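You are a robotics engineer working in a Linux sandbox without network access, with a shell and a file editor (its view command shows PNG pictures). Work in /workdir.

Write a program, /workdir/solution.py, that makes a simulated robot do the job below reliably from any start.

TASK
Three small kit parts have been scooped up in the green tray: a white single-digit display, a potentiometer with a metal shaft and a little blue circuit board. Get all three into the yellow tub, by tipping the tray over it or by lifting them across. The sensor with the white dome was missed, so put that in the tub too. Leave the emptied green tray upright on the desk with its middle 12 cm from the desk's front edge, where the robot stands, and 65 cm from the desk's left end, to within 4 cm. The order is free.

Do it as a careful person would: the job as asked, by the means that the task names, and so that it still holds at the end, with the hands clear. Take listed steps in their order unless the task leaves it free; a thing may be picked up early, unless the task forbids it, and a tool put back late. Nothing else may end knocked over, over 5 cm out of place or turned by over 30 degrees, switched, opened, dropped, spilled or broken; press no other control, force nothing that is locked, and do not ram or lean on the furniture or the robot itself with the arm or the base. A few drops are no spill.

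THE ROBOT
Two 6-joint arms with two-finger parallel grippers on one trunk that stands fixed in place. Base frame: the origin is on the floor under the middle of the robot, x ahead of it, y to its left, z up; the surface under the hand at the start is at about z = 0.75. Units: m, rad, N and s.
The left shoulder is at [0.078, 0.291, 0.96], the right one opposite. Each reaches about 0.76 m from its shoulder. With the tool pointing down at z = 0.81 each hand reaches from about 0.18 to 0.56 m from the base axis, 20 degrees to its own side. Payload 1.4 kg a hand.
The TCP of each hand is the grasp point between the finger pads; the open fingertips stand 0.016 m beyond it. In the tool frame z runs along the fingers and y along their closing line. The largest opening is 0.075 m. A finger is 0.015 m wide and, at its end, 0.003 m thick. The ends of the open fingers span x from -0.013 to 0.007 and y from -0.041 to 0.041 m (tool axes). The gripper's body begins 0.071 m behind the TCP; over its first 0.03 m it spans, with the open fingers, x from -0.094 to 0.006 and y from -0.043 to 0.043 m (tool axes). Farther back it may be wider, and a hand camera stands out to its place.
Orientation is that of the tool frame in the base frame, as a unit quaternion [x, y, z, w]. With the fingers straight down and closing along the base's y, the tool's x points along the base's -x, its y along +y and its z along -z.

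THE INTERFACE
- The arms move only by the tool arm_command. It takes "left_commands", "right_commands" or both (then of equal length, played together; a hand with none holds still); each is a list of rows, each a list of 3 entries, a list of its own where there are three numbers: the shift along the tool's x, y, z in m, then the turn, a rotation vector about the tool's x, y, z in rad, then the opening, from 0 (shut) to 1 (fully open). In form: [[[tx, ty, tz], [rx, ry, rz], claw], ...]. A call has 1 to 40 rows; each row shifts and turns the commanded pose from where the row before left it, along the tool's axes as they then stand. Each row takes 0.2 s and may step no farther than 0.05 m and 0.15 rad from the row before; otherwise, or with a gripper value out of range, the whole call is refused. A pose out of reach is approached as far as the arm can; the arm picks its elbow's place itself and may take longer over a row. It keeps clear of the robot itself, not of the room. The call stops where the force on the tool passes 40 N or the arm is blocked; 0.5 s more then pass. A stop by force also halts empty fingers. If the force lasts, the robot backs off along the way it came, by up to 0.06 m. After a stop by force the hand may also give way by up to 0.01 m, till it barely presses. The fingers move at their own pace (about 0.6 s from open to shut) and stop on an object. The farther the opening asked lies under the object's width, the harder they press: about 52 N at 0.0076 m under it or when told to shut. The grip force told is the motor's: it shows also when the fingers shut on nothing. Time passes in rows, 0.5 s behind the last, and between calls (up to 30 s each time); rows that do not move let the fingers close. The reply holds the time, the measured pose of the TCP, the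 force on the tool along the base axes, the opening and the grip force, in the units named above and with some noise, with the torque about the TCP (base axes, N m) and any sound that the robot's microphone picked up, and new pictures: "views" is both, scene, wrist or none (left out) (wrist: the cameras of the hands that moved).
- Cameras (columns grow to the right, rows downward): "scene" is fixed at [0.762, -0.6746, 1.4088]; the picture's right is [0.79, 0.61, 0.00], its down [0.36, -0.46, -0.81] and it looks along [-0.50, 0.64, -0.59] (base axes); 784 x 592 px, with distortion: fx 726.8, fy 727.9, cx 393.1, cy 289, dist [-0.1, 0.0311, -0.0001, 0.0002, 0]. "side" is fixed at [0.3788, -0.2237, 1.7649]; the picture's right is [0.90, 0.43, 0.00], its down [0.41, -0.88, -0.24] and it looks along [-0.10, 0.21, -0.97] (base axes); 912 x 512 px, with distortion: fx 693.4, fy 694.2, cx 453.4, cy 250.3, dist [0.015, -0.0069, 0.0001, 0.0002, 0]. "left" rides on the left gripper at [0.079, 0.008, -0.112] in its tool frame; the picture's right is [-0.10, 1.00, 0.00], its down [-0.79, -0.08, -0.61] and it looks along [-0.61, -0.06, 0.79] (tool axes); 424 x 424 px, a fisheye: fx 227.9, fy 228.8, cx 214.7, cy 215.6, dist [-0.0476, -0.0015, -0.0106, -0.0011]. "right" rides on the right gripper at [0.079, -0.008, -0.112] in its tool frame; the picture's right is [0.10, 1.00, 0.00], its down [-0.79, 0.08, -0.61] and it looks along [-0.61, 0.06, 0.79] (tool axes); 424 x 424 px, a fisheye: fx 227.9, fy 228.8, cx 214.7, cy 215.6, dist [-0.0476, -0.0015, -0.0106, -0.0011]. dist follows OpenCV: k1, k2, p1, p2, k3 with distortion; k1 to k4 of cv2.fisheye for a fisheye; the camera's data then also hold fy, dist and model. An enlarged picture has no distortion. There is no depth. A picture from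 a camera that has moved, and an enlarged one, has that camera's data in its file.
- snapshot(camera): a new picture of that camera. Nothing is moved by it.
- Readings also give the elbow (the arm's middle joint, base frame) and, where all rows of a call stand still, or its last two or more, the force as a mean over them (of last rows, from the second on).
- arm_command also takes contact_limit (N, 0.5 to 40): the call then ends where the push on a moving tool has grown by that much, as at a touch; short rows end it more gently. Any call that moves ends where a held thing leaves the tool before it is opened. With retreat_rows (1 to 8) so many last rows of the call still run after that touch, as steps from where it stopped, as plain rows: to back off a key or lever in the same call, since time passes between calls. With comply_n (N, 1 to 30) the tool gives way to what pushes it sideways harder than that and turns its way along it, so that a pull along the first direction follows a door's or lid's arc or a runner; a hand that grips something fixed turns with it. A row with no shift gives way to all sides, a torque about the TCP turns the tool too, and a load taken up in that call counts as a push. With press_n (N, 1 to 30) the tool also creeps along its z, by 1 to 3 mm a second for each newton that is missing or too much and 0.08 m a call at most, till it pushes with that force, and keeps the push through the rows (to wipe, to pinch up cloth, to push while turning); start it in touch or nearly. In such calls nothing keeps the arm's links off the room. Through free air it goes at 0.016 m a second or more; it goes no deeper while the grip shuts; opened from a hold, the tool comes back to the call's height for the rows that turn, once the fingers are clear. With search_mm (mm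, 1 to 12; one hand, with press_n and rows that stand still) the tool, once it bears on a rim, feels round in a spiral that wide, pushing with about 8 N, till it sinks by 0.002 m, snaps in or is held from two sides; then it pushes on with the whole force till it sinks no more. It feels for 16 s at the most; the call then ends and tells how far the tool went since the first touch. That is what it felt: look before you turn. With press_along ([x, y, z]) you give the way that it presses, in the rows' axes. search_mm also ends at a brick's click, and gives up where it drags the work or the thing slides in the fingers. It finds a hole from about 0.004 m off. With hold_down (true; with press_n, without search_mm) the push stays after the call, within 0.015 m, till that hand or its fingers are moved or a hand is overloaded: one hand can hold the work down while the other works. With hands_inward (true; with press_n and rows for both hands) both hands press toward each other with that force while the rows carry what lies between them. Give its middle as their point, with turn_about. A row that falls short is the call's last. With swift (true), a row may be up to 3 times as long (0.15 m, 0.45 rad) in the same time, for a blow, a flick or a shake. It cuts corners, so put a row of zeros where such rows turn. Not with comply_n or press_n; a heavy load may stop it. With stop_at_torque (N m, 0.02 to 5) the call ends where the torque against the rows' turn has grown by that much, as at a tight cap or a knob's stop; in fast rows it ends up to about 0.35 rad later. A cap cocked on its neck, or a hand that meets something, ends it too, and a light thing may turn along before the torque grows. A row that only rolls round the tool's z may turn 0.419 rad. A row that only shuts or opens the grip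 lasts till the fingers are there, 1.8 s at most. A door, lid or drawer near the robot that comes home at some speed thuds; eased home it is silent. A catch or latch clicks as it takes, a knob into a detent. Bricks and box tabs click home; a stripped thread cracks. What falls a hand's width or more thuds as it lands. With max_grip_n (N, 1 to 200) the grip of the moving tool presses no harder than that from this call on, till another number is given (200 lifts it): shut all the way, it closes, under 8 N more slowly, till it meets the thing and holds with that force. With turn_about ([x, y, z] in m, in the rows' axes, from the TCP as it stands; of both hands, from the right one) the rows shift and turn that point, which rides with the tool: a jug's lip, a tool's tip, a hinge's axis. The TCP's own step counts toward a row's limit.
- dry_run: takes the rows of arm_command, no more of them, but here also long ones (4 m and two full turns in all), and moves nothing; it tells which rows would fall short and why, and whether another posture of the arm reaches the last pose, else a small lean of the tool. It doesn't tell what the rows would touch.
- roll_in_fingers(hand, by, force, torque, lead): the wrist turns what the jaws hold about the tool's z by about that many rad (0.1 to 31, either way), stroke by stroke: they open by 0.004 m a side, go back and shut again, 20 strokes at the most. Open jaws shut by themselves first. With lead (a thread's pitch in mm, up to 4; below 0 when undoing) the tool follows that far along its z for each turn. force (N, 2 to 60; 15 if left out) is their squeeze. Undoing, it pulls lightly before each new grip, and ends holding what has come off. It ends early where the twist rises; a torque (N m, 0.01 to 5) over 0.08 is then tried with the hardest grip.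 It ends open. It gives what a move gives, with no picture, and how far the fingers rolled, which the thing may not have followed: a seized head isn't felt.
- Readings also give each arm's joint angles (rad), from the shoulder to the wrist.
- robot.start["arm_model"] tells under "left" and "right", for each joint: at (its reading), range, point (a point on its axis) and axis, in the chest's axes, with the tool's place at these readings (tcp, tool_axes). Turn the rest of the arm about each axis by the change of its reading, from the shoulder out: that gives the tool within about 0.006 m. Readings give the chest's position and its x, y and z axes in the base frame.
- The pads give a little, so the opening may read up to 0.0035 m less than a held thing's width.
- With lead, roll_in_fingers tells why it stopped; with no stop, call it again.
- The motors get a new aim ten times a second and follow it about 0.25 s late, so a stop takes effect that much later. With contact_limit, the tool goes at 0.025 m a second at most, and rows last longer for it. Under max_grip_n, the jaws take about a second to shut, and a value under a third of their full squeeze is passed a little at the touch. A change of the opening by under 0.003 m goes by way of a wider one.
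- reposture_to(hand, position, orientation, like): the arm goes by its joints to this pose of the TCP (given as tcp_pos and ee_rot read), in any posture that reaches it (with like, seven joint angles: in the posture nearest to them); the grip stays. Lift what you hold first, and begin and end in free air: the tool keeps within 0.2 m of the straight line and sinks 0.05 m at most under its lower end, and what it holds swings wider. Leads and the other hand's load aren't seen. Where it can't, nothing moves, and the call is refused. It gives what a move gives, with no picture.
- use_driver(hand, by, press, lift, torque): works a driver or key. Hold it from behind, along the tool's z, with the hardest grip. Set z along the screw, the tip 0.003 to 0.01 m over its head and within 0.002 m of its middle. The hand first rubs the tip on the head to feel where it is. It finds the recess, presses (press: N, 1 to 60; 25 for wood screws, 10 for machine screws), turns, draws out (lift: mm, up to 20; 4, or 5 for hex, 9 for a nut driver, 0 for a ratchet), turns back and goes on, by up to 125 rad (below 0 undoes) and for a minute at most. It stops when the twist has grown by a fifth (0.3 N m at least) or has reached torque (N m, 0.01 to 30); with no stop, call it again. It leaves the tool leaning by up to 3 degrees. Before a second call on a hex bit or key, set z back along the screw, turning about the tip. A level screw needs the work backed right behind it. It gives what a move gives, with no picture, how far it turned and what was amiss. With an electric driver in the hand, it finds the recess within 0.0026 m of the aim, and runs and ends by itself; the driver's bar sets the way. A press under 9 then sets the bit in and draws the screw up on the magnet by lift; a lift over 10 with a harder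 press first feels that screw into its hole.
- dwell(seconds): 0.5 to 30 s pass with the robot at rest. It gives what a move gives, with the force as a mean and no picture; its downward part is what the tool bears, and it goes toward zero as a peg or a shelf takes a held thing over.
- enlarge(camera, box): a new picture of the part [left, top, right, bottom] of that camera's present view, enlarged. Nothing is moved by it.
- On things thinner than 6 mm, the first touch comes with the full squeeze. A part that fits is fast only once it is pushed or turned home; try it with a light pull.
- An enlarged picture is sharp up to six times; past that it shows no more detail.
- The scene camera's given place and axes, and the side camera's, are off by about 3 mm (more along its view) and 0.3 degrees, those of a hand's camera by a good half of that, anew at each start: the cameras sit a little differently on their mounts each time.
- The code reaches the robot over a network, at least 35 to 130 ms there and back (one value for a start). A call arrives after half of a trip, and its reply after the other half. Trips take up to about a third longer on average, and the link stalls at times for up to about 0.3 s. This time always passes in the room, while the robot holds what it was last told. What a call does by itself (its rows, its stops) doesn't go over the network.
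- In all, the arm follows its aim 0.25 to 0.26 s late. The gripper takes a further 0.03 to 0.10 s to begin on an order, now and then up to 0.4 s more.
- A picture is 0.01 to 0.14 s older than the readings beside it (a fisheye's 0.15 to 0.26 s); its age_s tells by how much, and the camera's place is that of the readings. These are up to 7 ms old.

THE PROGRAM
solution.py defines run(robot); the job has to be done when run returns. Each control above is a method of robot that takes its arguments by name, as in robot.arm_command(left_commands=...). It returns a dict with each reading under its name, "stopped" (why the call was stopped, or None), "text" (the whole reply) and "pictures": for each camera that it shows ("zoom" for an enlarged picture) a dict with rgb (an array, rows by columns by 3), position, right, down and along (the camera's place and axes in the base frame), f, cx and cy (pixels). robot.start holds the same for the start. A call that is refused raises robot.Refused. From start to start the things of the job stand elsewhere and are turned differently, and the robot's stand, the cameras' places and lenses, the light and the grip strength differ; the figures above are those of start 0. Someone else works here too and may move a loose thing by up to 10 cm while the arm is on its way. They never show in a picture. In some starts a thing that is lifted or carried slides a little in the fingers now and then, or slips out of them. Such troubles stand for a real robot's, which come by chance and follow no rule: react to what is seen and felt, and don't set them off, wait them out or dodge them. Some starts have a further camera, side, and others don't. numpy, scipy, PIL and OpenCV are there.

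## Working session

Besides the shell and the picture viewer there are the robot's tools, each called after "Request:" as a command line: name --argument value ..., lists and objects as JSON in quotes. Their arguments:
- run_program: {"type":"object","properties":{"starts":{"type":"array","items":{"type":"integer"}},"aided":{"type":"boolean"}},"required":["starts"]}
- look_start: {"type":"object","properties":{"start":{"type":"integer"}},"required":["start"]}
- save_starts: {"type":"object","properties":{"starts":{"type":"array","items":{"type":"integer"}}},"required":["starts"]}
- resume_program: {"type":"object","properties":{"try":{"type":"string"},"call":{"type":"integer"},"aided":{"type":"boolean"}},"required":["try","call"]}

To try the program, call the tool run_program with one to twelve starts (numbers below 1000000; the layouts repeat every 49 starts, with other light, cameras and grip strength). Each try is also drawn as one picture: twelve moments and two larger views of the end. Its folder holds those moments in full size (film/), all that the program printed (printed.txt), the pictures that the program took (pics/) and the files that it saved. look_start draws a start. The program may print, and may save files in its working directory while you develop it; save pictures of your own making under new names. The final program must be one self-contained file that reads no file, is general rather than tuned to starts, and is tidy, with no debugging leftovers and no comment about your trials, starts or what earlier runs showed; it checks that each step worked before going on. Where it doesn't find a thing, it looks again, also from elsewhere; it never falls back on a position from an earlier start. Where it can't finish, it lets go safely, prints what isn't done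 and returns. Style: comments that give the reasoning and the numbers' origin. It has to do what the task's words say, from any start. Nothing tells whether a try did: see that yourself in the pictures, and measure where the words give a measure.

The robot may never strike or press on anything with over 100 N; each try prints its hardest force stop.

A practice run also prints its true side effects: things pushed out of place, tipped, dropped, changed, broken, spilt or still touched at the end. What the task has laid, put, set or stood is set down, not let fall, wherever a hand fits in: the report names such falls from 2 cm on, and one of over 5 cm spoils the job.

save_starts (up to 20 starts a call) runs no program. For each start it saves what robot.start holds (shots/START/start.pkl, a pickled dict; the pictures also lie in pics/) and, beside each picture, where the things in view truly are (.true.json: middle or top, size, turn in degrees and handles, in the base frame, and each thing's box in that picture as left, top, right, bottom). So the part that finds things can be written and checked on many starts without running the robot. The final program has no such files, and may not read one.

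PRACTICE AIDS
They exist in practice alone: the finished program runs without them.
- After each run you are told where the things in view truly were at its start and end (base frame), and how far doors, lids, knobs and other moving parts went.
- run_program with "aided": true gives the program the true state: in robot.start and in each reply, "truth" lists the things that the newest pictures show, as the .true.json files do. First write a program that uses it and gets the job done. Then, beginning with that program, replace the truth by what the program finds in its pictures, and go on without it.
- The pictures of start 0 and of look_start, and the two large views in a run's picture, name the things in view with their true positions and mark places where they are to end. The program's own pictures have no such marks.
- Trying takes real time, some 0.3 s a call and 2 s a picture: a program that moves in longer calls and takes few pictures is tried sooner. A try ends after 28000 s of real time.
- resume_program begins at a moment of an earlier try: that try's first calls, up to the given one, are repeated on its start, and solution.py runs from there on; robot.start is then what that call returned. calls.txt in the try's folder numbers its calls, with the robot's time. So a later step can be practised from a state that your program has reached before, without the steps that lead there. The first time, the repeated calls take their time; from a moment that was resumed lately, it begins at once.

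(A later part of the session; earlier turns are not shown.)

Request:
run_program --starts '[3,14,28,6,8]' --aided true

```text
start 3: the program ran to its end; ended at 318 s after 197 calls; force stops 0; side effects: none; picture: runs/025_start3/film.png
truly, at the start (base frame, m): motion sensor middle [0.669, -0.107, 0.764], turned -34.0 degrees; spent cell tub top [0.306, -0.112, 0.752], turned -50.0 degrees; motor driver board middle [0.487, 0.1, 0.76], turned -90.0 degrees; single-digit display middle [0.425, 0.097, 0.759], turned -90.0 degrees; potentiometer middle [0.456, 0.105, 0.762], turned -90.0 degrees; parts tray middle [0.442, 0.11, 0.763], turned 0.0 degrees; desk middle [0.7, -0.2, 0.375], turned -90.0 degrees; potentiometer shaft middle [0.468, 0.1, 0.762], turned to 0.0 degrees (shut 0.0, open 300.0); spent cell tub middle [0.306, -0.112, 0.775], turned -50.0 degrees; sleeved remote control middle [0.57, -0.344, 0.756], turned -168.0 degrees; left kit box clip middle [0.607, 0.261, 0.766], turned to 80.0 degrees (shut 0.0, open 80.0); fresh alkaline cell middle [0.608, -0.49, 0.761], turned -90.0 degrees; kit box lid middle [0.642, 0.164, 0.772], turned to 186.0 degrees (shut 0.0, open 186.0); sealed character display pack middle [0.529, -0.214, 0.761], turned 0.0 degrees; fan rig switch middle [0.549, -0.67, 0.779], slid to 0.0 (shut 0.0, open 0.008); jumper wire middle [0.584, -0.029, 0.755], turned 0.0 degrees
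truly, at the end (base frame, m): motion sensor middle [0.323, -0.094, 0.763], turned -52.0 degrees; spent cell tub top [0.307, -0.112, 0.752], turned -50.0 degrees; motor driver board middle [0.302, -0.109, 0.766], turned -149.0 degrees; single-digit display middle [0.291, -0.094, 0.758], turned -146.0 degrees; potentiometer middle [0.32, -0.124, 0.76], turned -137.0 degrees; parts tray middle [0.335, 0.088, 0.762], turned 1.0 degrees; desk middle [0.7, -0.2, 0.375], turned -90.0 degrees; fan rig switch middle [0.549, -0.67, 0.779], slid to 0.0 (shut 0.0, open 0.008); pliers middle [0.542, 0.66, 0.758], turned -98.0 degrees; potentiometer shaft middle [0.324, -0.135, 0.756], turned to 0.0 degrees (shut 0.0, open 300.0); sleeved remote control middle [0.57, -0.344, 0.756], turned -168.0 degrees; fresh alkaline cell middle [0.608, -0.49, 0.761], turned -90.0 degrees; spent cell tub middle [0.307, -0.112, 0.775], turned -50.0 degrees; fresh alkaline cell middle [0.624, -0.49, 0.761], turned -90.0 degrees
truly, parts that move: potentiometer shaft turns from 0 (shut) to 300 (open) degrees: 0 at the start, 0 to 0 on the way, 0 at the end; left kit box clip turns from 0 (shut) to 80 (open) degrees: 80 at the start, 80 to 80 on the way, 80 at the end; kit box lid turns from 0 (shut) to 186 (open) degrees: 186 at the start, 186 to 186 on the way, 186 at the end; fan rig switch slides from 0 (shut) to 8 (open) mm: 0 at the start, 0 to 0 on the way, 0 at the end; contact spring slides from 0 (shut) to 8 (open) mm: -0 at the start, -0 to -0 on the way, -0 at the end
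Trouble in take_sensor: the sensor is not where it seemed to be
Done

start 14: the program ran to its end; ended at 395 s after 254 calls; force stops 3, the hardest at 47 N; side effects: none; picture: runs/025_start14/film.png
truly, at the start (base frame, m): motion sensor middle [0.468, -0.478, 0.764], turned -79.0 degrees; spent cell tub top [0.202, -0.167, 0.752], turned 132.0 degrees; motor driver board middle [0.485, -0.203, 0.76], turned -135.0 degrees; single-digit display middle [0.44, -0.161, 0.759], turned -135.0 degrees; potentiometer middle [0.467, -0.178, 0.762], turned -135.0 degrees; parts tray middle [0.461, -0.164, 0.763], turned -45.0 degrees; desk middle [0.424, -0.566, 0.375], turned -135.0 degrees; spent cell tub middle [0.202, -0.167, 0.775], turned 132.0 degrees; sealed character display pack middle [0.293, -0.455, 0.761], turned -45.0 degrees; sealed controller board pack middle [0.407, -0.421, 0.76], turned -45.0 degrees; sealed diode pack middle [0.356, -0.496, 0.758], turned -45.0 degrees; ultrasonic sensor middle [0.38, -0.463, 0.759], turned -150.0 degrees; jumper wire middle [0.442, -0.363, 0.755], turned -45.0 degrees; jumper wire middle [0.463, -0.363, 0.755], turned -45.0 degrees; jumper wire middle [0.468, -0.364, 0.755], turned -45.0 degrees; rainbow ribbon cable middle [0.495, -0.378, 0.766], turned -45.0 degrees
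truly, at the end (base frame, m): motion sensor middle [0.217, -0.17, 0.773], turned -88.0 degrees; spent cell tub top [0.202, -0.166, 0.752], turned 132.0 degrees; motor driver board middle [0.205, -0.153, 0.758], turned 95.0 degrees; single-digit display middle [0.21, -0.179, 0.758], turned -86.0 degrees; potentiometer middle [0.175, -0.161, 0.764], turned -23.0 degrees; parts tray middle [0.379, -0.11, 0.762], turned -43.0 degrees; desk middle [0.424, -0.566, 0.375], turned -135.0 degrees; sealed character display pack middle [0.293, -0.455, 0.761], turned -45.0 degrees; sleeved remote control middle [0.23, -0.575, 0.756], turned 147.0 degrees; zip bag with a servo middle [0.322, -0.559, 0.76], turned -45.0 degrees; sealed diode pack middle [0.356, -0.496, 0.758], turned -45.0 degrees; zip bag with a motor middle [0.281, -0.616, 0.76], turned -45.0 degrees; propeller middle [0.375, -0.527, 0.757], turned -45.0 degrees; ultrasonic sensor middle [0.38, -0.463, 0.759], turned -150.0 degrees; sealed controller board pack middle [0.407, -0.421, 0.76], turned -45.0 degrees; breadboard middle [0.353, -0.645, 0.766], turned -52.0 degrees
truly, parts that move: remote zero key slides from 0 (shut) to 0 (open) mm: -0 at the start, -0 to -0 on the way, -0 at the end; remote star key slides from 0 (shut) to 0 (open) mm: -0 at the start, -0 to -0 on the way, -0 at the end; remote seven key slides from 0 (shut) to 0 (open) mm: -0 at the start, -0 to -0 on the way, -0 at the end; remote four key slides from 0 (shut) to 0 (open) mm: -0 at the start, -0 to -0 on the way, -0 at the end; potentiometer shaft turns from 0 (shut) to 300 (open) degrees: 0 at the start, 0 to 0 on the way, 0 at the end; remote down key slides from 0 (shut) to 0 (open) mm: -0 at the start, -0 to -0 on the way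, -0 at the end; remote one key slides from 0 (shut) to 0 (open) mm: -0 at the start, -0 to -0 on the way, -0 at the end; remote ok key slides from 0 (shut) to 0 (open) mm: -0 at the start, -0 to -0 on the way, -0 at the end
Trouble in deliver: the right arm was stopped: stopped in row 1 (right hand): the force on the tool passed its limit at 46 N (the readings are from after the stop); the commanded pose is now the measured one
Trouble in deliver: the right arm was stopped: stopped in row 7 (right hand): the force on the tool passed its limit at 40 N (the readings are from after the stop); the commanded pose is now the measured one
Trouble in deliver: the right arm was stopped: stopped in row 7 (right hand): the force on the tool passed its limit at 47 N (the readings are from after the stop); the commanded pose is now the measured one
Done

start 28: the program ran to its end; ended at 296 s after 159 calls; force stops 0; side effects: none; picture: runs/025_start28/film.png
truly, at the start (base frame, m): motion sensor middle [0.433, -0.514, 0.764], turned -79.0 degrees; spent cell tub top [0.229, -0.219, 0.752], turned -128.0 degrees; motor driver board middle [0.45, -0.238, 0.76], turned -135.0 degrees; single-digit display middle [0.404, -0.196, 0.759], turned -135.0 degrees; potentiometer middle [0.432, -0.213, 0.762], turned -135.0 degrees; parts tray middle [0.426, -0.2, 0.763], turned -45.0 degrees; desk middle [0.389, -0.601, 0.375], turned -135.0 degrees; sealed character display pack middle [0.258, -0.49, 0.761], turned -45.0 degrees; ultrasonic sensor middle [0.345, -0.498, 0.759], turned -150.0 degrees; sealed controller board pack middle [0.372, -0.456, 0.76], turned -45.0 degrees; sealed diode pack middle [0.321, -0.532, 0.758], turned -45.0 degrees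; propeller middle [0.34, -0.563, 0.757], turned -45.0 degrees; zip bag with a servo middle [0.286, -0.595, 0.76], turned -45.0 degrees; rainbow ribbon cable middle [0.46, -0.413, 0.766], turned -45.0 degrees; jumper wire middle [0.427, -0.398, 0.755], turned -45.0 degrees; jumper wire middle [0.433, -0.399, 0.755], turned -45.0 degrees
truly, at the end (base frame, m): motion sensor middle [0.243, -0.206, 0.77], turned -31.0 degrees; spent cell tub top [0.229, -0.219, 0.752], turned -128.0 degrees; motor driver board middle [0.217, -0.225, 0.758], turned 133.0 degrees; single-digit display middle [0.208, -0.205, 0.758], turned -127.0 degrees; potentiometer middle [0.241, -0.219, 0.762], turned 142.0 degrees; parts tray middle [0.318, -0.145, 0.762], turned -44.0 degrees; desk middle [0.389, -0.601, 0.375], turned -135.0 degrees; sealed character display pack middle [0.258, -0.49, 0.761], turned -45.0 degrees; sealed diode pack middle [0.321, -0.532, 0.758], turned -45.0 degrees; zip bag with a servo middle [0.286, -0.595, 0.76], turned -45.0 degrees; ultrasonic sensor middle [0.345, -0.498, 0.759], turned -150.0 degrees; sleeved remote control middle [0.195, -0.61, 0.756], turned 147.0 degrees; propeller middle [0.34, -0.563, 0.757], turned -45.0 degrees; sealed controller board pack middle [0.372, -0.456, 0.76], turned -45.0 degrees; zip bag with a motor middle [0.246, -0.651, 0.76], turned -45.0 degrees; black battery lead middle [0.395, -0.578, 0.755]
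truly, parts that move: remote two key slides from 0 (shut) to 0 (open) mm: -0 at the start, -0 to -0 on the way, -0 at the end; potentiometer shaft turns from 0 (shut) to 300 (open) degrees: 0 at the start, 0 to 0 on the way, 0 at the end; remote zero key slides from 0 (shut) to 0 (open) mm: -0 at the start, -0 to -0 on the way, -0 at the end; remote star key slides from 0 (shut) to 0 (open) mm: -0 at the start, -0 to -0 on the way, -0 at the end; remote eight key slides from 0 (shut) to 0 (open) mm: -0 at the start, -0 to -0 on the way, -0 at the end; remote seven key slides from 0 (shut) to 0 (open) mm: -0 at the start, -0 to -0 on the way, -0 at the end; remote five key slides from 0 (shut) to 0 (open) mm: -0 at the start, -0 to -0 on the way, -0 at the end; kit box lid turns from 0 (shut) to 186 (open) degrees: 186 at the start, 186 to 186 on the way, 186 at the end
Done

start 6: the program ran to its end; ended at 398 s after 233 calls; force stops 0; side effects: none; picture: runs/025_start6/film.png
truly, at the start (base frame, m): motion sensor middle [0.433, -0.514, 0.764], turned -79.0 degrees; spent cell tub top [0.207, -0.235, 0.752], turned -18.0 degrees; motor driver board middle [0.45, -0.238, 0.76], turned -135.0 degrees; single-digit display middle [0.404, -0.197, 0.759], turned -135.0 degrees; potentiometer middle [0.432, -0.213, 0.762], turned -135.0 degrees; parts tray middle [0.426, -0.2, 0.763], turned -45.0 degrees; desk middle [0.389, -0.601, 0.375], turned -135.0 degrees; spent cell tub middle [0.207, -0.235, 0.775], turned -18.0 degrees; sealed character display pack middle [0.258, -0.49, 0.761], turned -45.0 degrees; sealed controller board pack middle [0.372, -0.456, 0.76], turned -45.0 degrees; jumper wire middle [0.427, -0.398, 0.755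], turned -45.0 degrees; jumper wire middle [0.433, -0.399, 0.755], turned -45.0 degrees; ultrasonic sensor middle [0.345, -0.498, 0.759], turned -150.0 degrees; sealed diode pack middle [0.321, -0.532, 0.758], turned -45.0 degrees; rainbow ribbon cable middle [0.459, -0.413, 0.766], turned -45.0 degrees; clear kit box middle [0.476, -0.404, 0.77], turned -52.0 degrees
truly, at the end (base frame, m): motion sensor middle [0.245, -0.234, 0.77], turned -82.0 degrees; spent cell tub top [0.225, -0.239, 0.752], turned -14.0 degrees; motor driver board middle [0.217, -0.237, 0.758], turned 84.0 degrees; single-digit display middle [0.22, -0.212, 0.758], turned 1.0 degrees; potentiometer middle [0.239, -0.258, 0.762], turned -145.0 degrees; parts tray middle [0.329, -0.144, 0.762], turned -44.0 degrees; desk middle [0.389, -0.601, 0.375], turned -135.0 degrees; sealed character display pack middle [0.258, -0.49, 0.761], turned -45.0 degrees; sealed diode pack middle [0.321, -0.532, 0.758], turned -45.0 degrees; ultrasonic sensor middle [0.345, -0.498, 0.759], turned -150.0 degrees; zip bag with a servo middle [0.286, -0.595, 0.76], turned -45.0 degrees; propeller middle [0.34, -0.563, 0.757], turned -45.0 degrees; sleeved remote control middle [0.195, -0.611, 0.756], turned 147.0 degrees; sealed controller board pack middle [0.372, -0.456, 0.76], turned -45.0 degrees; zip bag with a motor middle [0.245, -0.651, 0.76], turned -45.0 degrees; black battery lead middle [0.394, -0.578, 0.755]
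truly, parts that move: potentiometer shaft turns from 0 (shut) to 300 (open) degrees: 0 at the start, 0 to 0 on the way, 0 at the end; remote zero key slides from 0 (shut) to 0 (open) mm: -0 at the start, -0 to -0 on the way, -0 at the end; remote star key slides from 0 (shut) to 0 (open) mm: -0 at the start, -0 to -0 on the way, -0 at the end; remote eight key slides from 0 (shut) to 0 (open) mm: -0 at the start, -0 to -0 on the way, -0 at the end; remote seven key slides from 0 (shut) to 0 (open) mm: -0 at the start, -0 to -0 on the way, -0 at the end; remote five key slides from 0 (shut) to 0 (open) mm: -0 at the start, -0 to -0 on the way, -0 at the end; kit box lid turns from 0 (shut) to 186 (open) degrees: 186 at the start, 186 to 186 on the way, 186 at the end; left kit box clip turns from 0 (shut) to 80 (open) degrees: 80 at the start, 80 to 80 on the way, 80 at the end
Trouble in deliver: the load met the tub's rim
Done

start 8: the program ran to its end; ended at 400 s after 213 calls; force stops 0; side effects: none; picture: runs/025_start8/film.png
truly, at the start (base frame, m): motion sensor middle [0.719, -0.007, 0.764], turned -34.0 degrees; spent cell tub top [0.374, 0.068, 0.752], turned 136.0 degrees; motor driver board middle [0.537, 0.2, 0.76], turned -90.0 degrees; single-digit display middle [0.475, 0.197, 0.759], turned -90.0 degrees; potentiometer middle [0.506, 0.205, 0.762], turned -90.0 degrees; parts tray middle [0.493, 0.21, 0.763], turned 0.0 degrees; desk middle [0.75, -0.1, 0.375], turned -90.0 degrees; spent cell tub middle [0.374, 0.068, 0.775], turned 136.0 degrees; potentiometer shaft middle [0.518, 0.2, 0.762], turned to 0.0 degrees (shut 0.0, open 300.0); fan rig switch middle [0.599, -0.57, 0.779], slid to 0.0 (shut 0.0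, open 0.008); fresh alkaline cell middle [0.657, -0.39, 0.761], turned -90.0 degrees; sleeved remote control middle [0.62, -0.244, 0.756], turned -168.0 degrees; jumper wire middle [0.634, 0.071, 0.755], turned 0.0 degrees; jumper wire middle [0.638, 0.074, 0.755], turned 0.0 degrees; fresh alkaline cell middle [0.674, -0.39, 0.761], turned -90.0 degrees; fan rig shaft middle [0.638, -0.624, 0.821], turned to 0.0 degrees (shut 0.0, open 360.0)
truly, at the end (base frame, m): motion sensor middle [0.739, 0.001, 0.764], turned -7.0 degrees; spent cell tub top [0.374, 0.068, 0.752], turned 136.0 degrees; motor driver board middle [0.38, 0.081, 0.758], turned -31.0 degrees; single-digit display middle [0.354, 0.083, 0.758], turned -136.0 degrees; potentiometer middle [0.399, 0.059, 0.762], turned -96.0 degrees; parts tray middle [0.382, 0.2, 0.762], turned 1.0 degrees; desk middle [0.75, -0.1, 0.375], turned -90.0 degrees; fan rig switch middle [0.599, -0.57, 0.779], slid to 0.0 (shut 0.0, open 0.008); speed knob middle [0.595, -0.656, 0.782], turned to 0.0 degrees (shut 0.0, open 270.0); fan rig shaft middle [0.638, -0.624, 0.821], turned to 0.0 degrees (shut 0.0, open 360.0)
truly, parts that move: potentiometer shaft turns from 0 (shut) to 300 (open) degrees: 0 at the start, 0 to 0 on the way, 0 at the end; fan rig switch slides from 0 (shut) to 8 (open) mm: 0 at the start, 0 to 0 on the way, 0 at the end; fan rig shaft turns from 0 (shut) to 360 (open) degrees: 0 at the start, 0 to 0 on the way, 0 at the end; speed knob turns from 0 (shut) to 270 (open) degrees: 0 at the start, 0 to 0 on the way, 0 at the end; kit box lid turns from 0 (shut) to 186 (open) degrees: 186 at the start, 186 to 186 on the way, 186 at the end; left kit box clip turns from 0 (shut) to 80 (open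) degrees: 80 at the start, 80 to 80 on the way, 80 at the end; contact spring slides from 0 (shut) to 8 (open) mm: -0 at the start, -0 to -0 on the way, -0 at the end
Trouble in take_sensor: the fingers caught nothing
Trouble in take_sensor: the fingers caught nothing
Trouble in take_sensor: a thing lies out of reach
Trouble in take_sensor: the fingers met something on their way in
Trouble in take_sensor: a thing lies out of reach
ENOUGH
```

```bash
cd /workdir; grep -h "goal err" runs/025_*/notes.txt; echo; awk '/== take_sensor/{p=1} p' runs/025_start8/notes.txt | cut -c1-170 | head -50
```

```text
 42.8 #26 goal err [11.8 -9.5  0. ]
 38.9 #24 goal err [ -7.4 -18.3   0. ]
 37.5 #24 goal err [ 3.1 -0.9  0. ]
 45.1 #26 goal err [  4.7 -14.2   0. ]
 36.5 #24 goal err [-2.1 -6.4  0. ]

206.5 #122 == take_sensor
211.6 #126 survey [-5.   0.3] -0.5 [-5.3 -0.1] -0.2
211.6 #127   fit_sensor [ 0.686  -0.404   0.7623] 0.39
211.6 #128   fit_sensor [ 0.731  -0.404   0.7623] 0.41
211.6 #129   fit_sensor [ 0.716  -0.008   0.7623] 0.62
229.3 #130   fingers 0.075 0.0752
230.5 #132   eye right True [ 2.  -0.2 -3.9]
237.7 #135 inspect right yellow tub [-4.8 -0.3] -0.3 [ 0.6  0.2  0.1 -0.1  2.4 -1.9] [-4.  2. -2.]
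243.6 #140 inspect right green tray [-5.4  1.1] -0.6 [ 0.5  0.2  0.1  0.   2.4 -2.3] [-4.  3. -2.]
250.8 #145   fit_sensor [ 0.7133 -0.0087  0.7623] 0.81
250.8 #145 sight 0.81 [ 0.7135 -0.011   0.763 ] 143.0
256.5 #148   fit_sensor [ 0.7135 -0.011   0.763 ] 0.56
256.5 #148 sight 0.56 [ 0.7151 -0.0099  0.7612] 140.0
263.9 #153 approach right 1.1  24.6 y  15 t 56 r -20 o 38.4 err [ 0.7 -0.8 -0.2] bend 0.31
267.7 #154    MOVED motion sensor [ 0.719 -0.007  0.764] -> [ 0.731 -0.004  0.764] -7.0 0
267.7 #154   fingers 0.0 0.0
267.7 #154 TROUBLE take_sensor the fingers caught nothing
267.7 #154 == recover
269.6 #155   fingers 0.02 0.02
277.7 #160 survey [-5.1  0.2] -0.5 [-5.4 -0.2] -0.2
277.7 #160 == take_sensor
290.4 #163   fit_sensor [ 0.7151 -0.0099  0.7612] 0.7
290.4 #163 sight 0.7 [ 0.72   -0.0065  0.763 ] 170.0
296.7 #166   fit_sensor [ 0.72   -0.0065  0.763 ] 0.53
296.7 #166 sight 0.53 [ 0.7259 -0.006   0.7619] -8.0
304.9 #172 approach right 4.8  63.5 y  15 t 61 r -20 o 43.5 err [1.1 0.3 4.7] bend 0.28
308.9 #173    MOVED motion sensor [ 0.731 -0.004  0.764] -> [0.739 0.001 0.764] -7.0 0
308.9 #173   fingers 0.0 0.0
308.9 #173 TROUBLE take_sensor the fingers caught nothing
308.9 #173 == recover
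310.7 #174   fingers 0.02 0.02
319.0 #179 survey [-5.1  0.2] -0.5 [-5.3 -0.1] -0.2
319.0 #179 == take_sensor
331.1 #182   fit_sensor [ 0.7259 -0.006   0.7619] 0.52
331.1 #182 sight 0.52 [ 0.7315 -0.0057  0.7637] 171.0
331.1 #182 TROUBLE take_sensor a thing lies out of reach
331.1 #182 == recover
337.7 #186 survey [-5.1  0.2] -0.5 [-5.3 -0.2] -0.2
337.7 #186 == take_sensor
350.1 #189   fit_sensor [ 0.7315 -0.0057  0.7637] 0.75
350.1 #189 sight 0.75 [ 0.726  -0.0044  0.7639] -5.0
355.5 #192   fit_sensor [ 0.726  -0.0044  0.7639] 0.64
355.5 #192 sight 0.64 [ 0.7317 -0.0018  0.7611] -4.0
359.6 #195   fit_sensor [ 0.7317 -0.0018  0.7611] 0.65
359.6 #195 sight 0.65 [0.7294 0.0006 0.7618] -3.0
366.6 #200 approach right 10.4  72.6 y -15 t 63 r  30 o 41.1 err [0.9 4.3 9.4] bend 0.28
366.6 #200 TROUBLE take_sensor the fingers met something on their way in
366.6 #200 == recover
368.3 #201   fingers 0.0496 0.0496
376.6 #206 survey [-5.1  0.3] -0.5 [-5.3 -0.1] -0.2
```

```bash
cd /workdir; grep -B7 -A2 "TROUBLE" runs/025_start14/notes.txt | cut -c1-170 | head -48; echo ----; grep -B8 -A12 "TROUBLE" runs/025_start6/notes.txt | cut -c1-170 | head -30; grep "MOVED spent" runs/025_start6/notes.txt
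```

```text
139.3 #89 inspect right yellow tub [-4.   3.6] 1.0 [ 0.4  0.4 -0.2 -1.4 -0.1 -0.7] [-4. -1.  2.]
144.8 #90    MOVED single-digit display [ 0.224 -0.092  0.856] -> [ 0.209 -0.151  0.833] -68.0 5
145.8 #92   rim share 0.3
145.8 #92 glance yellow tub (array([4.1, 0.7]), np.float64(-0.1)) [-4.   3.6] 1.0
152.6 #97    FORCE [-4.5, -4.1, 31.9] [0.2085, -0.1549, 0.7966]
153.5 #98    MOVED single-digit display [ 0.214 -0.151  0.79 ] -> [ 0.206 -0.159  0.788] -68.0 3
153.5 #98    TEXT stopped in row 1 (right hand): the force on the tool passed its limit at 46 N (the readings are from after the stop); the commanded pose is now the meas
153.5 #98 TROUBLE approach the right arm was stopped: stopped in row 1 (right hand): the force on the tool passed its limit at 46 N (the readings are from after the stop)
153.5 #98 == recover
155.1 #99    MOVED single-digit display [ 0.206 -0.159  0.788] -> [ 0.211 -0.155  0.787] -68.0 4
--
162.2 #103 glance yellow tub (array([-0.2,  1.6]), np.float64(0.3)) [0.1 3.3] 0.9
164.0 #104    TEXT None ['stops so far: 1, the hardest at 46 N']
164.8 #105    TEXT None ['stops so far: 1, the hardest at 46 N']
165.5 #106    TEXT None ['stops so far: 1, the hardest at 46 N']
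166.3 #107    TEXT None ['stops so far: 1, the hardest at 46 N']
168.1 #108    MOVED single-digit display [ 0.221 -0.154  0.813] -> [ 0.219 -0.158  0.803] -46.0 31
168.1 #108    TEXT stopped in row 7 (right hand): the force on the tool passed its limit at 40 N (the readings are from after the stop); the commanded pose is now the mea
168.1 #108 TROUBLE approach the right arm was stopped: stopped in row 7 (right hand): the force on the tool passed its limit at 40 N (the readings are from after the stop
168.1 #108 == recover
169.7 #109    TEXT None ['stops so far: 2, the hardest at 46 N']
--
245.3 #154 glance yellow tub (array([2.9, 0.2]), np.float64(-0.4)) [-1.2  4. ] 0.7
246.9 #155    MOVED motor driver board [ 0.21  -0.149  0.831] -> [ 0.215 -0.15   0.811] 105.0 13
246.9 #155    TEXT None ['stops so far: 2, the hardest at 46 N']
247.7 #156    TEXT None ['stops so far: 2, the hardest at 46 N']
248.4 #157    TEXT None ['stops so far: 2, the hardest at 46 N']
249.2 #158    TEXT None ['stops so far: 2, the hardest at 46 N']
251.0 #159    TEXT stopped in row 7 (right hand): the force on the tool passed its limit at 47 N (the readings are from after the stop); the commanded pose is now the mea
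251.0 #159 TROUBLE approach the right arm was stopped: stopped in row 7 (right hand): the force on the tool passed its limit at 47 N (the readings are from after the stop
251.0 #159 == recover
252.5 #160    TEXT None ['stops so far: 3, the hardest at 47 N']
----
137.1 #78    TEXT None ["right hand out of reach, approached as far as the arm can: row 1 (row 1: the arm would meet the robot's body; short by 0.003 m and 0.017 rad)"]
137.9 #79    TEXT None ["right hand out of reach, approached as far as the arm can: row 1 (row 1: the arm would meet the robot's body; short by 0.023 m and 0.07 rad)"]
138.8 #80    TEXT None ["right hand out of reach, approached as far as the arm can: row 1 (row 1: the arm would meet the robot's body; short by 0.025 m and 0.052 rad)"]
139.6 #81    TEXT None ["right hand out of reach, approached as far as the arm can: row 1 (row 1: the arm would meet the robot's body; short by 0.024 m and 0.052 rad)"]
140.4 #82    TEXT None ["right hand out of reach, approached as far as the arm can: row 1 (row 1: the arm would meet the robot's body; short by 0.007 m and 0.017 rad)"]
141.2 #83    TEXT None ["right hand out of reach, approached as far as the arm can: row 1 (row 1: the arm would meet the robot's body; short by 0.038 m and 0.035 rad)"]
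142.0 #84    TEXT None ["right hand out of reach, approached as far as the arm can: row 1 (row 1: the arm would meet the robot's body; short by 0.037 m and 0.035 rad)"]
142.0 #84 approach right 72.4  12.2 y 151 t  5 r-180 o 22.7 err [ 5.3  0.3 72.2] bend 2.23
142.0 #84 TROUBLE deliver the load met the tub's rim
142.0 #84 == recover
143.6 #85   fingers 0.0 0.0137
143.6 #85 == deliver
148.1 #86    MOVED single-digit display [ 0.2   -0.23   0.833] -> [ 0.214 -0.237  0.829] -118.0 3
149.2 #88   rim share 0.18
149.2 #88   rim share 0.18
149.2 #88 glance yellow tub None [-2.4  0.1] -0.5
153.1 #89    MOVED single-digit display [ 0.214 -0.237  0.829] -> [ 0.244 -0.215  0.872] -66.0 2
154.2 #91 inspect right yellow tub [-1.5  0.6] 0.1 [-0.4  0.5  0.1 -1.4  1.5  2.4] [-10.   1.   4.]
161.0 #92    MOVED single-digit display [ 0.244 -0.215  0.872] -> [ 0.214 -0.215  0.833] 2.0 39
162.1 #94 glance yellow tub (array([-1.5, -1.3]), np.float64(-0.3)) [-1.5  0.6] 0.1
168.4 #98    MOVED spent cell tub [ 0.207 -0.235  0.775] -> [ 0.217 -0.238  0.752] -17.0 None
168.4 #98    MOVED spent cell tub [ 0.207 -0.235  0.775] -> [ 0.217 -0.238  0.752] -17.0 None
171.8 #101    MOVED spent cell tub [ 0.217 -0.238  0.775] -> [ 0.224 -0.24   0.752] -14.0 None
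```

```bash
cd /workdir; ls; ls src dev runs | head -150; wc -l src/*
```

```text
dev
pics
runs
shots
solution.py
src
start0
dev:
__pycache__
arm0.py
c_bins_old.py
c_sensor_old.py
cal.pkl
cam.py
data.py
f_job_old.py
goal.py
kin.py
lst.py
mont.py
mv.py
notes.txt
oracle.py
p1.py
p2.py
proto.py
res.py
sens.py
sh.py
spy.py
t1.py
t10.py
t11.py
t12.py
t13.py
t14.py
t15.py
t16.py
t17.py
t2.py
t20.py
t21.py
t22.py
t23.py
t24.py
t25.py
t26.py
t27.py
t28.py
t29.py
t3.py
t30.py
t31.py
t32.py
t33.py
t34.py
t35.py
t36.py
t4.py
t40.py
t41.py
t42.py
t43.py
t44.py
t45.py
t46.py
t47.py
t48.py
t5.py
t50.py
t51.py
t52.py
t53.py
t54.py
t55.py
t56.py
t57.py
t58.py
t59.py
t6.py
t60.py
t7.py
t8.py
t9.py
watch.py
zm.py

runs:
004_start0
005_start0
005_start7
006_start0
007_start0
008_start14
008_start8
009_start0
009_start3
009_start5
010_start0
010_start6
010_start8
011_start0
011_start3
011_start6
012_start0
012_start8
013_start0
013_start8
014_start1
014_start11
014_start23
014_start7
014_start8
015_start23
016_start11
016_start23
016_start7
016_start8
017_start7
018_start7
019_start25
019_start26
019_start32
019_start7
020_start0
020_start12
020_start14
020_start20
020_start28
020_start29
020_start6
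020_start8
021_start12
021_start14
021_start28
021_start3
022_start3
023_start3
024_start28
025_start14
025_start28
025_start3
025_start6
025_start8

src:
__pycache__
a_geom.py
b_arm.py
c_bins.py
c_desk.py
c_sensor.py
d_plan.py
f_job.py
      0 src/__pycache__
    246 src/a_geom.py
    318 src/b_arm.py
    141 src/c_bins.py
    201 src/c_desk.py
    162 src/c_sensor.py
    251 src/d_plan.py
    571 src/f_job.py
   1890 totalwc: src/__pycache__: Is a directory
```

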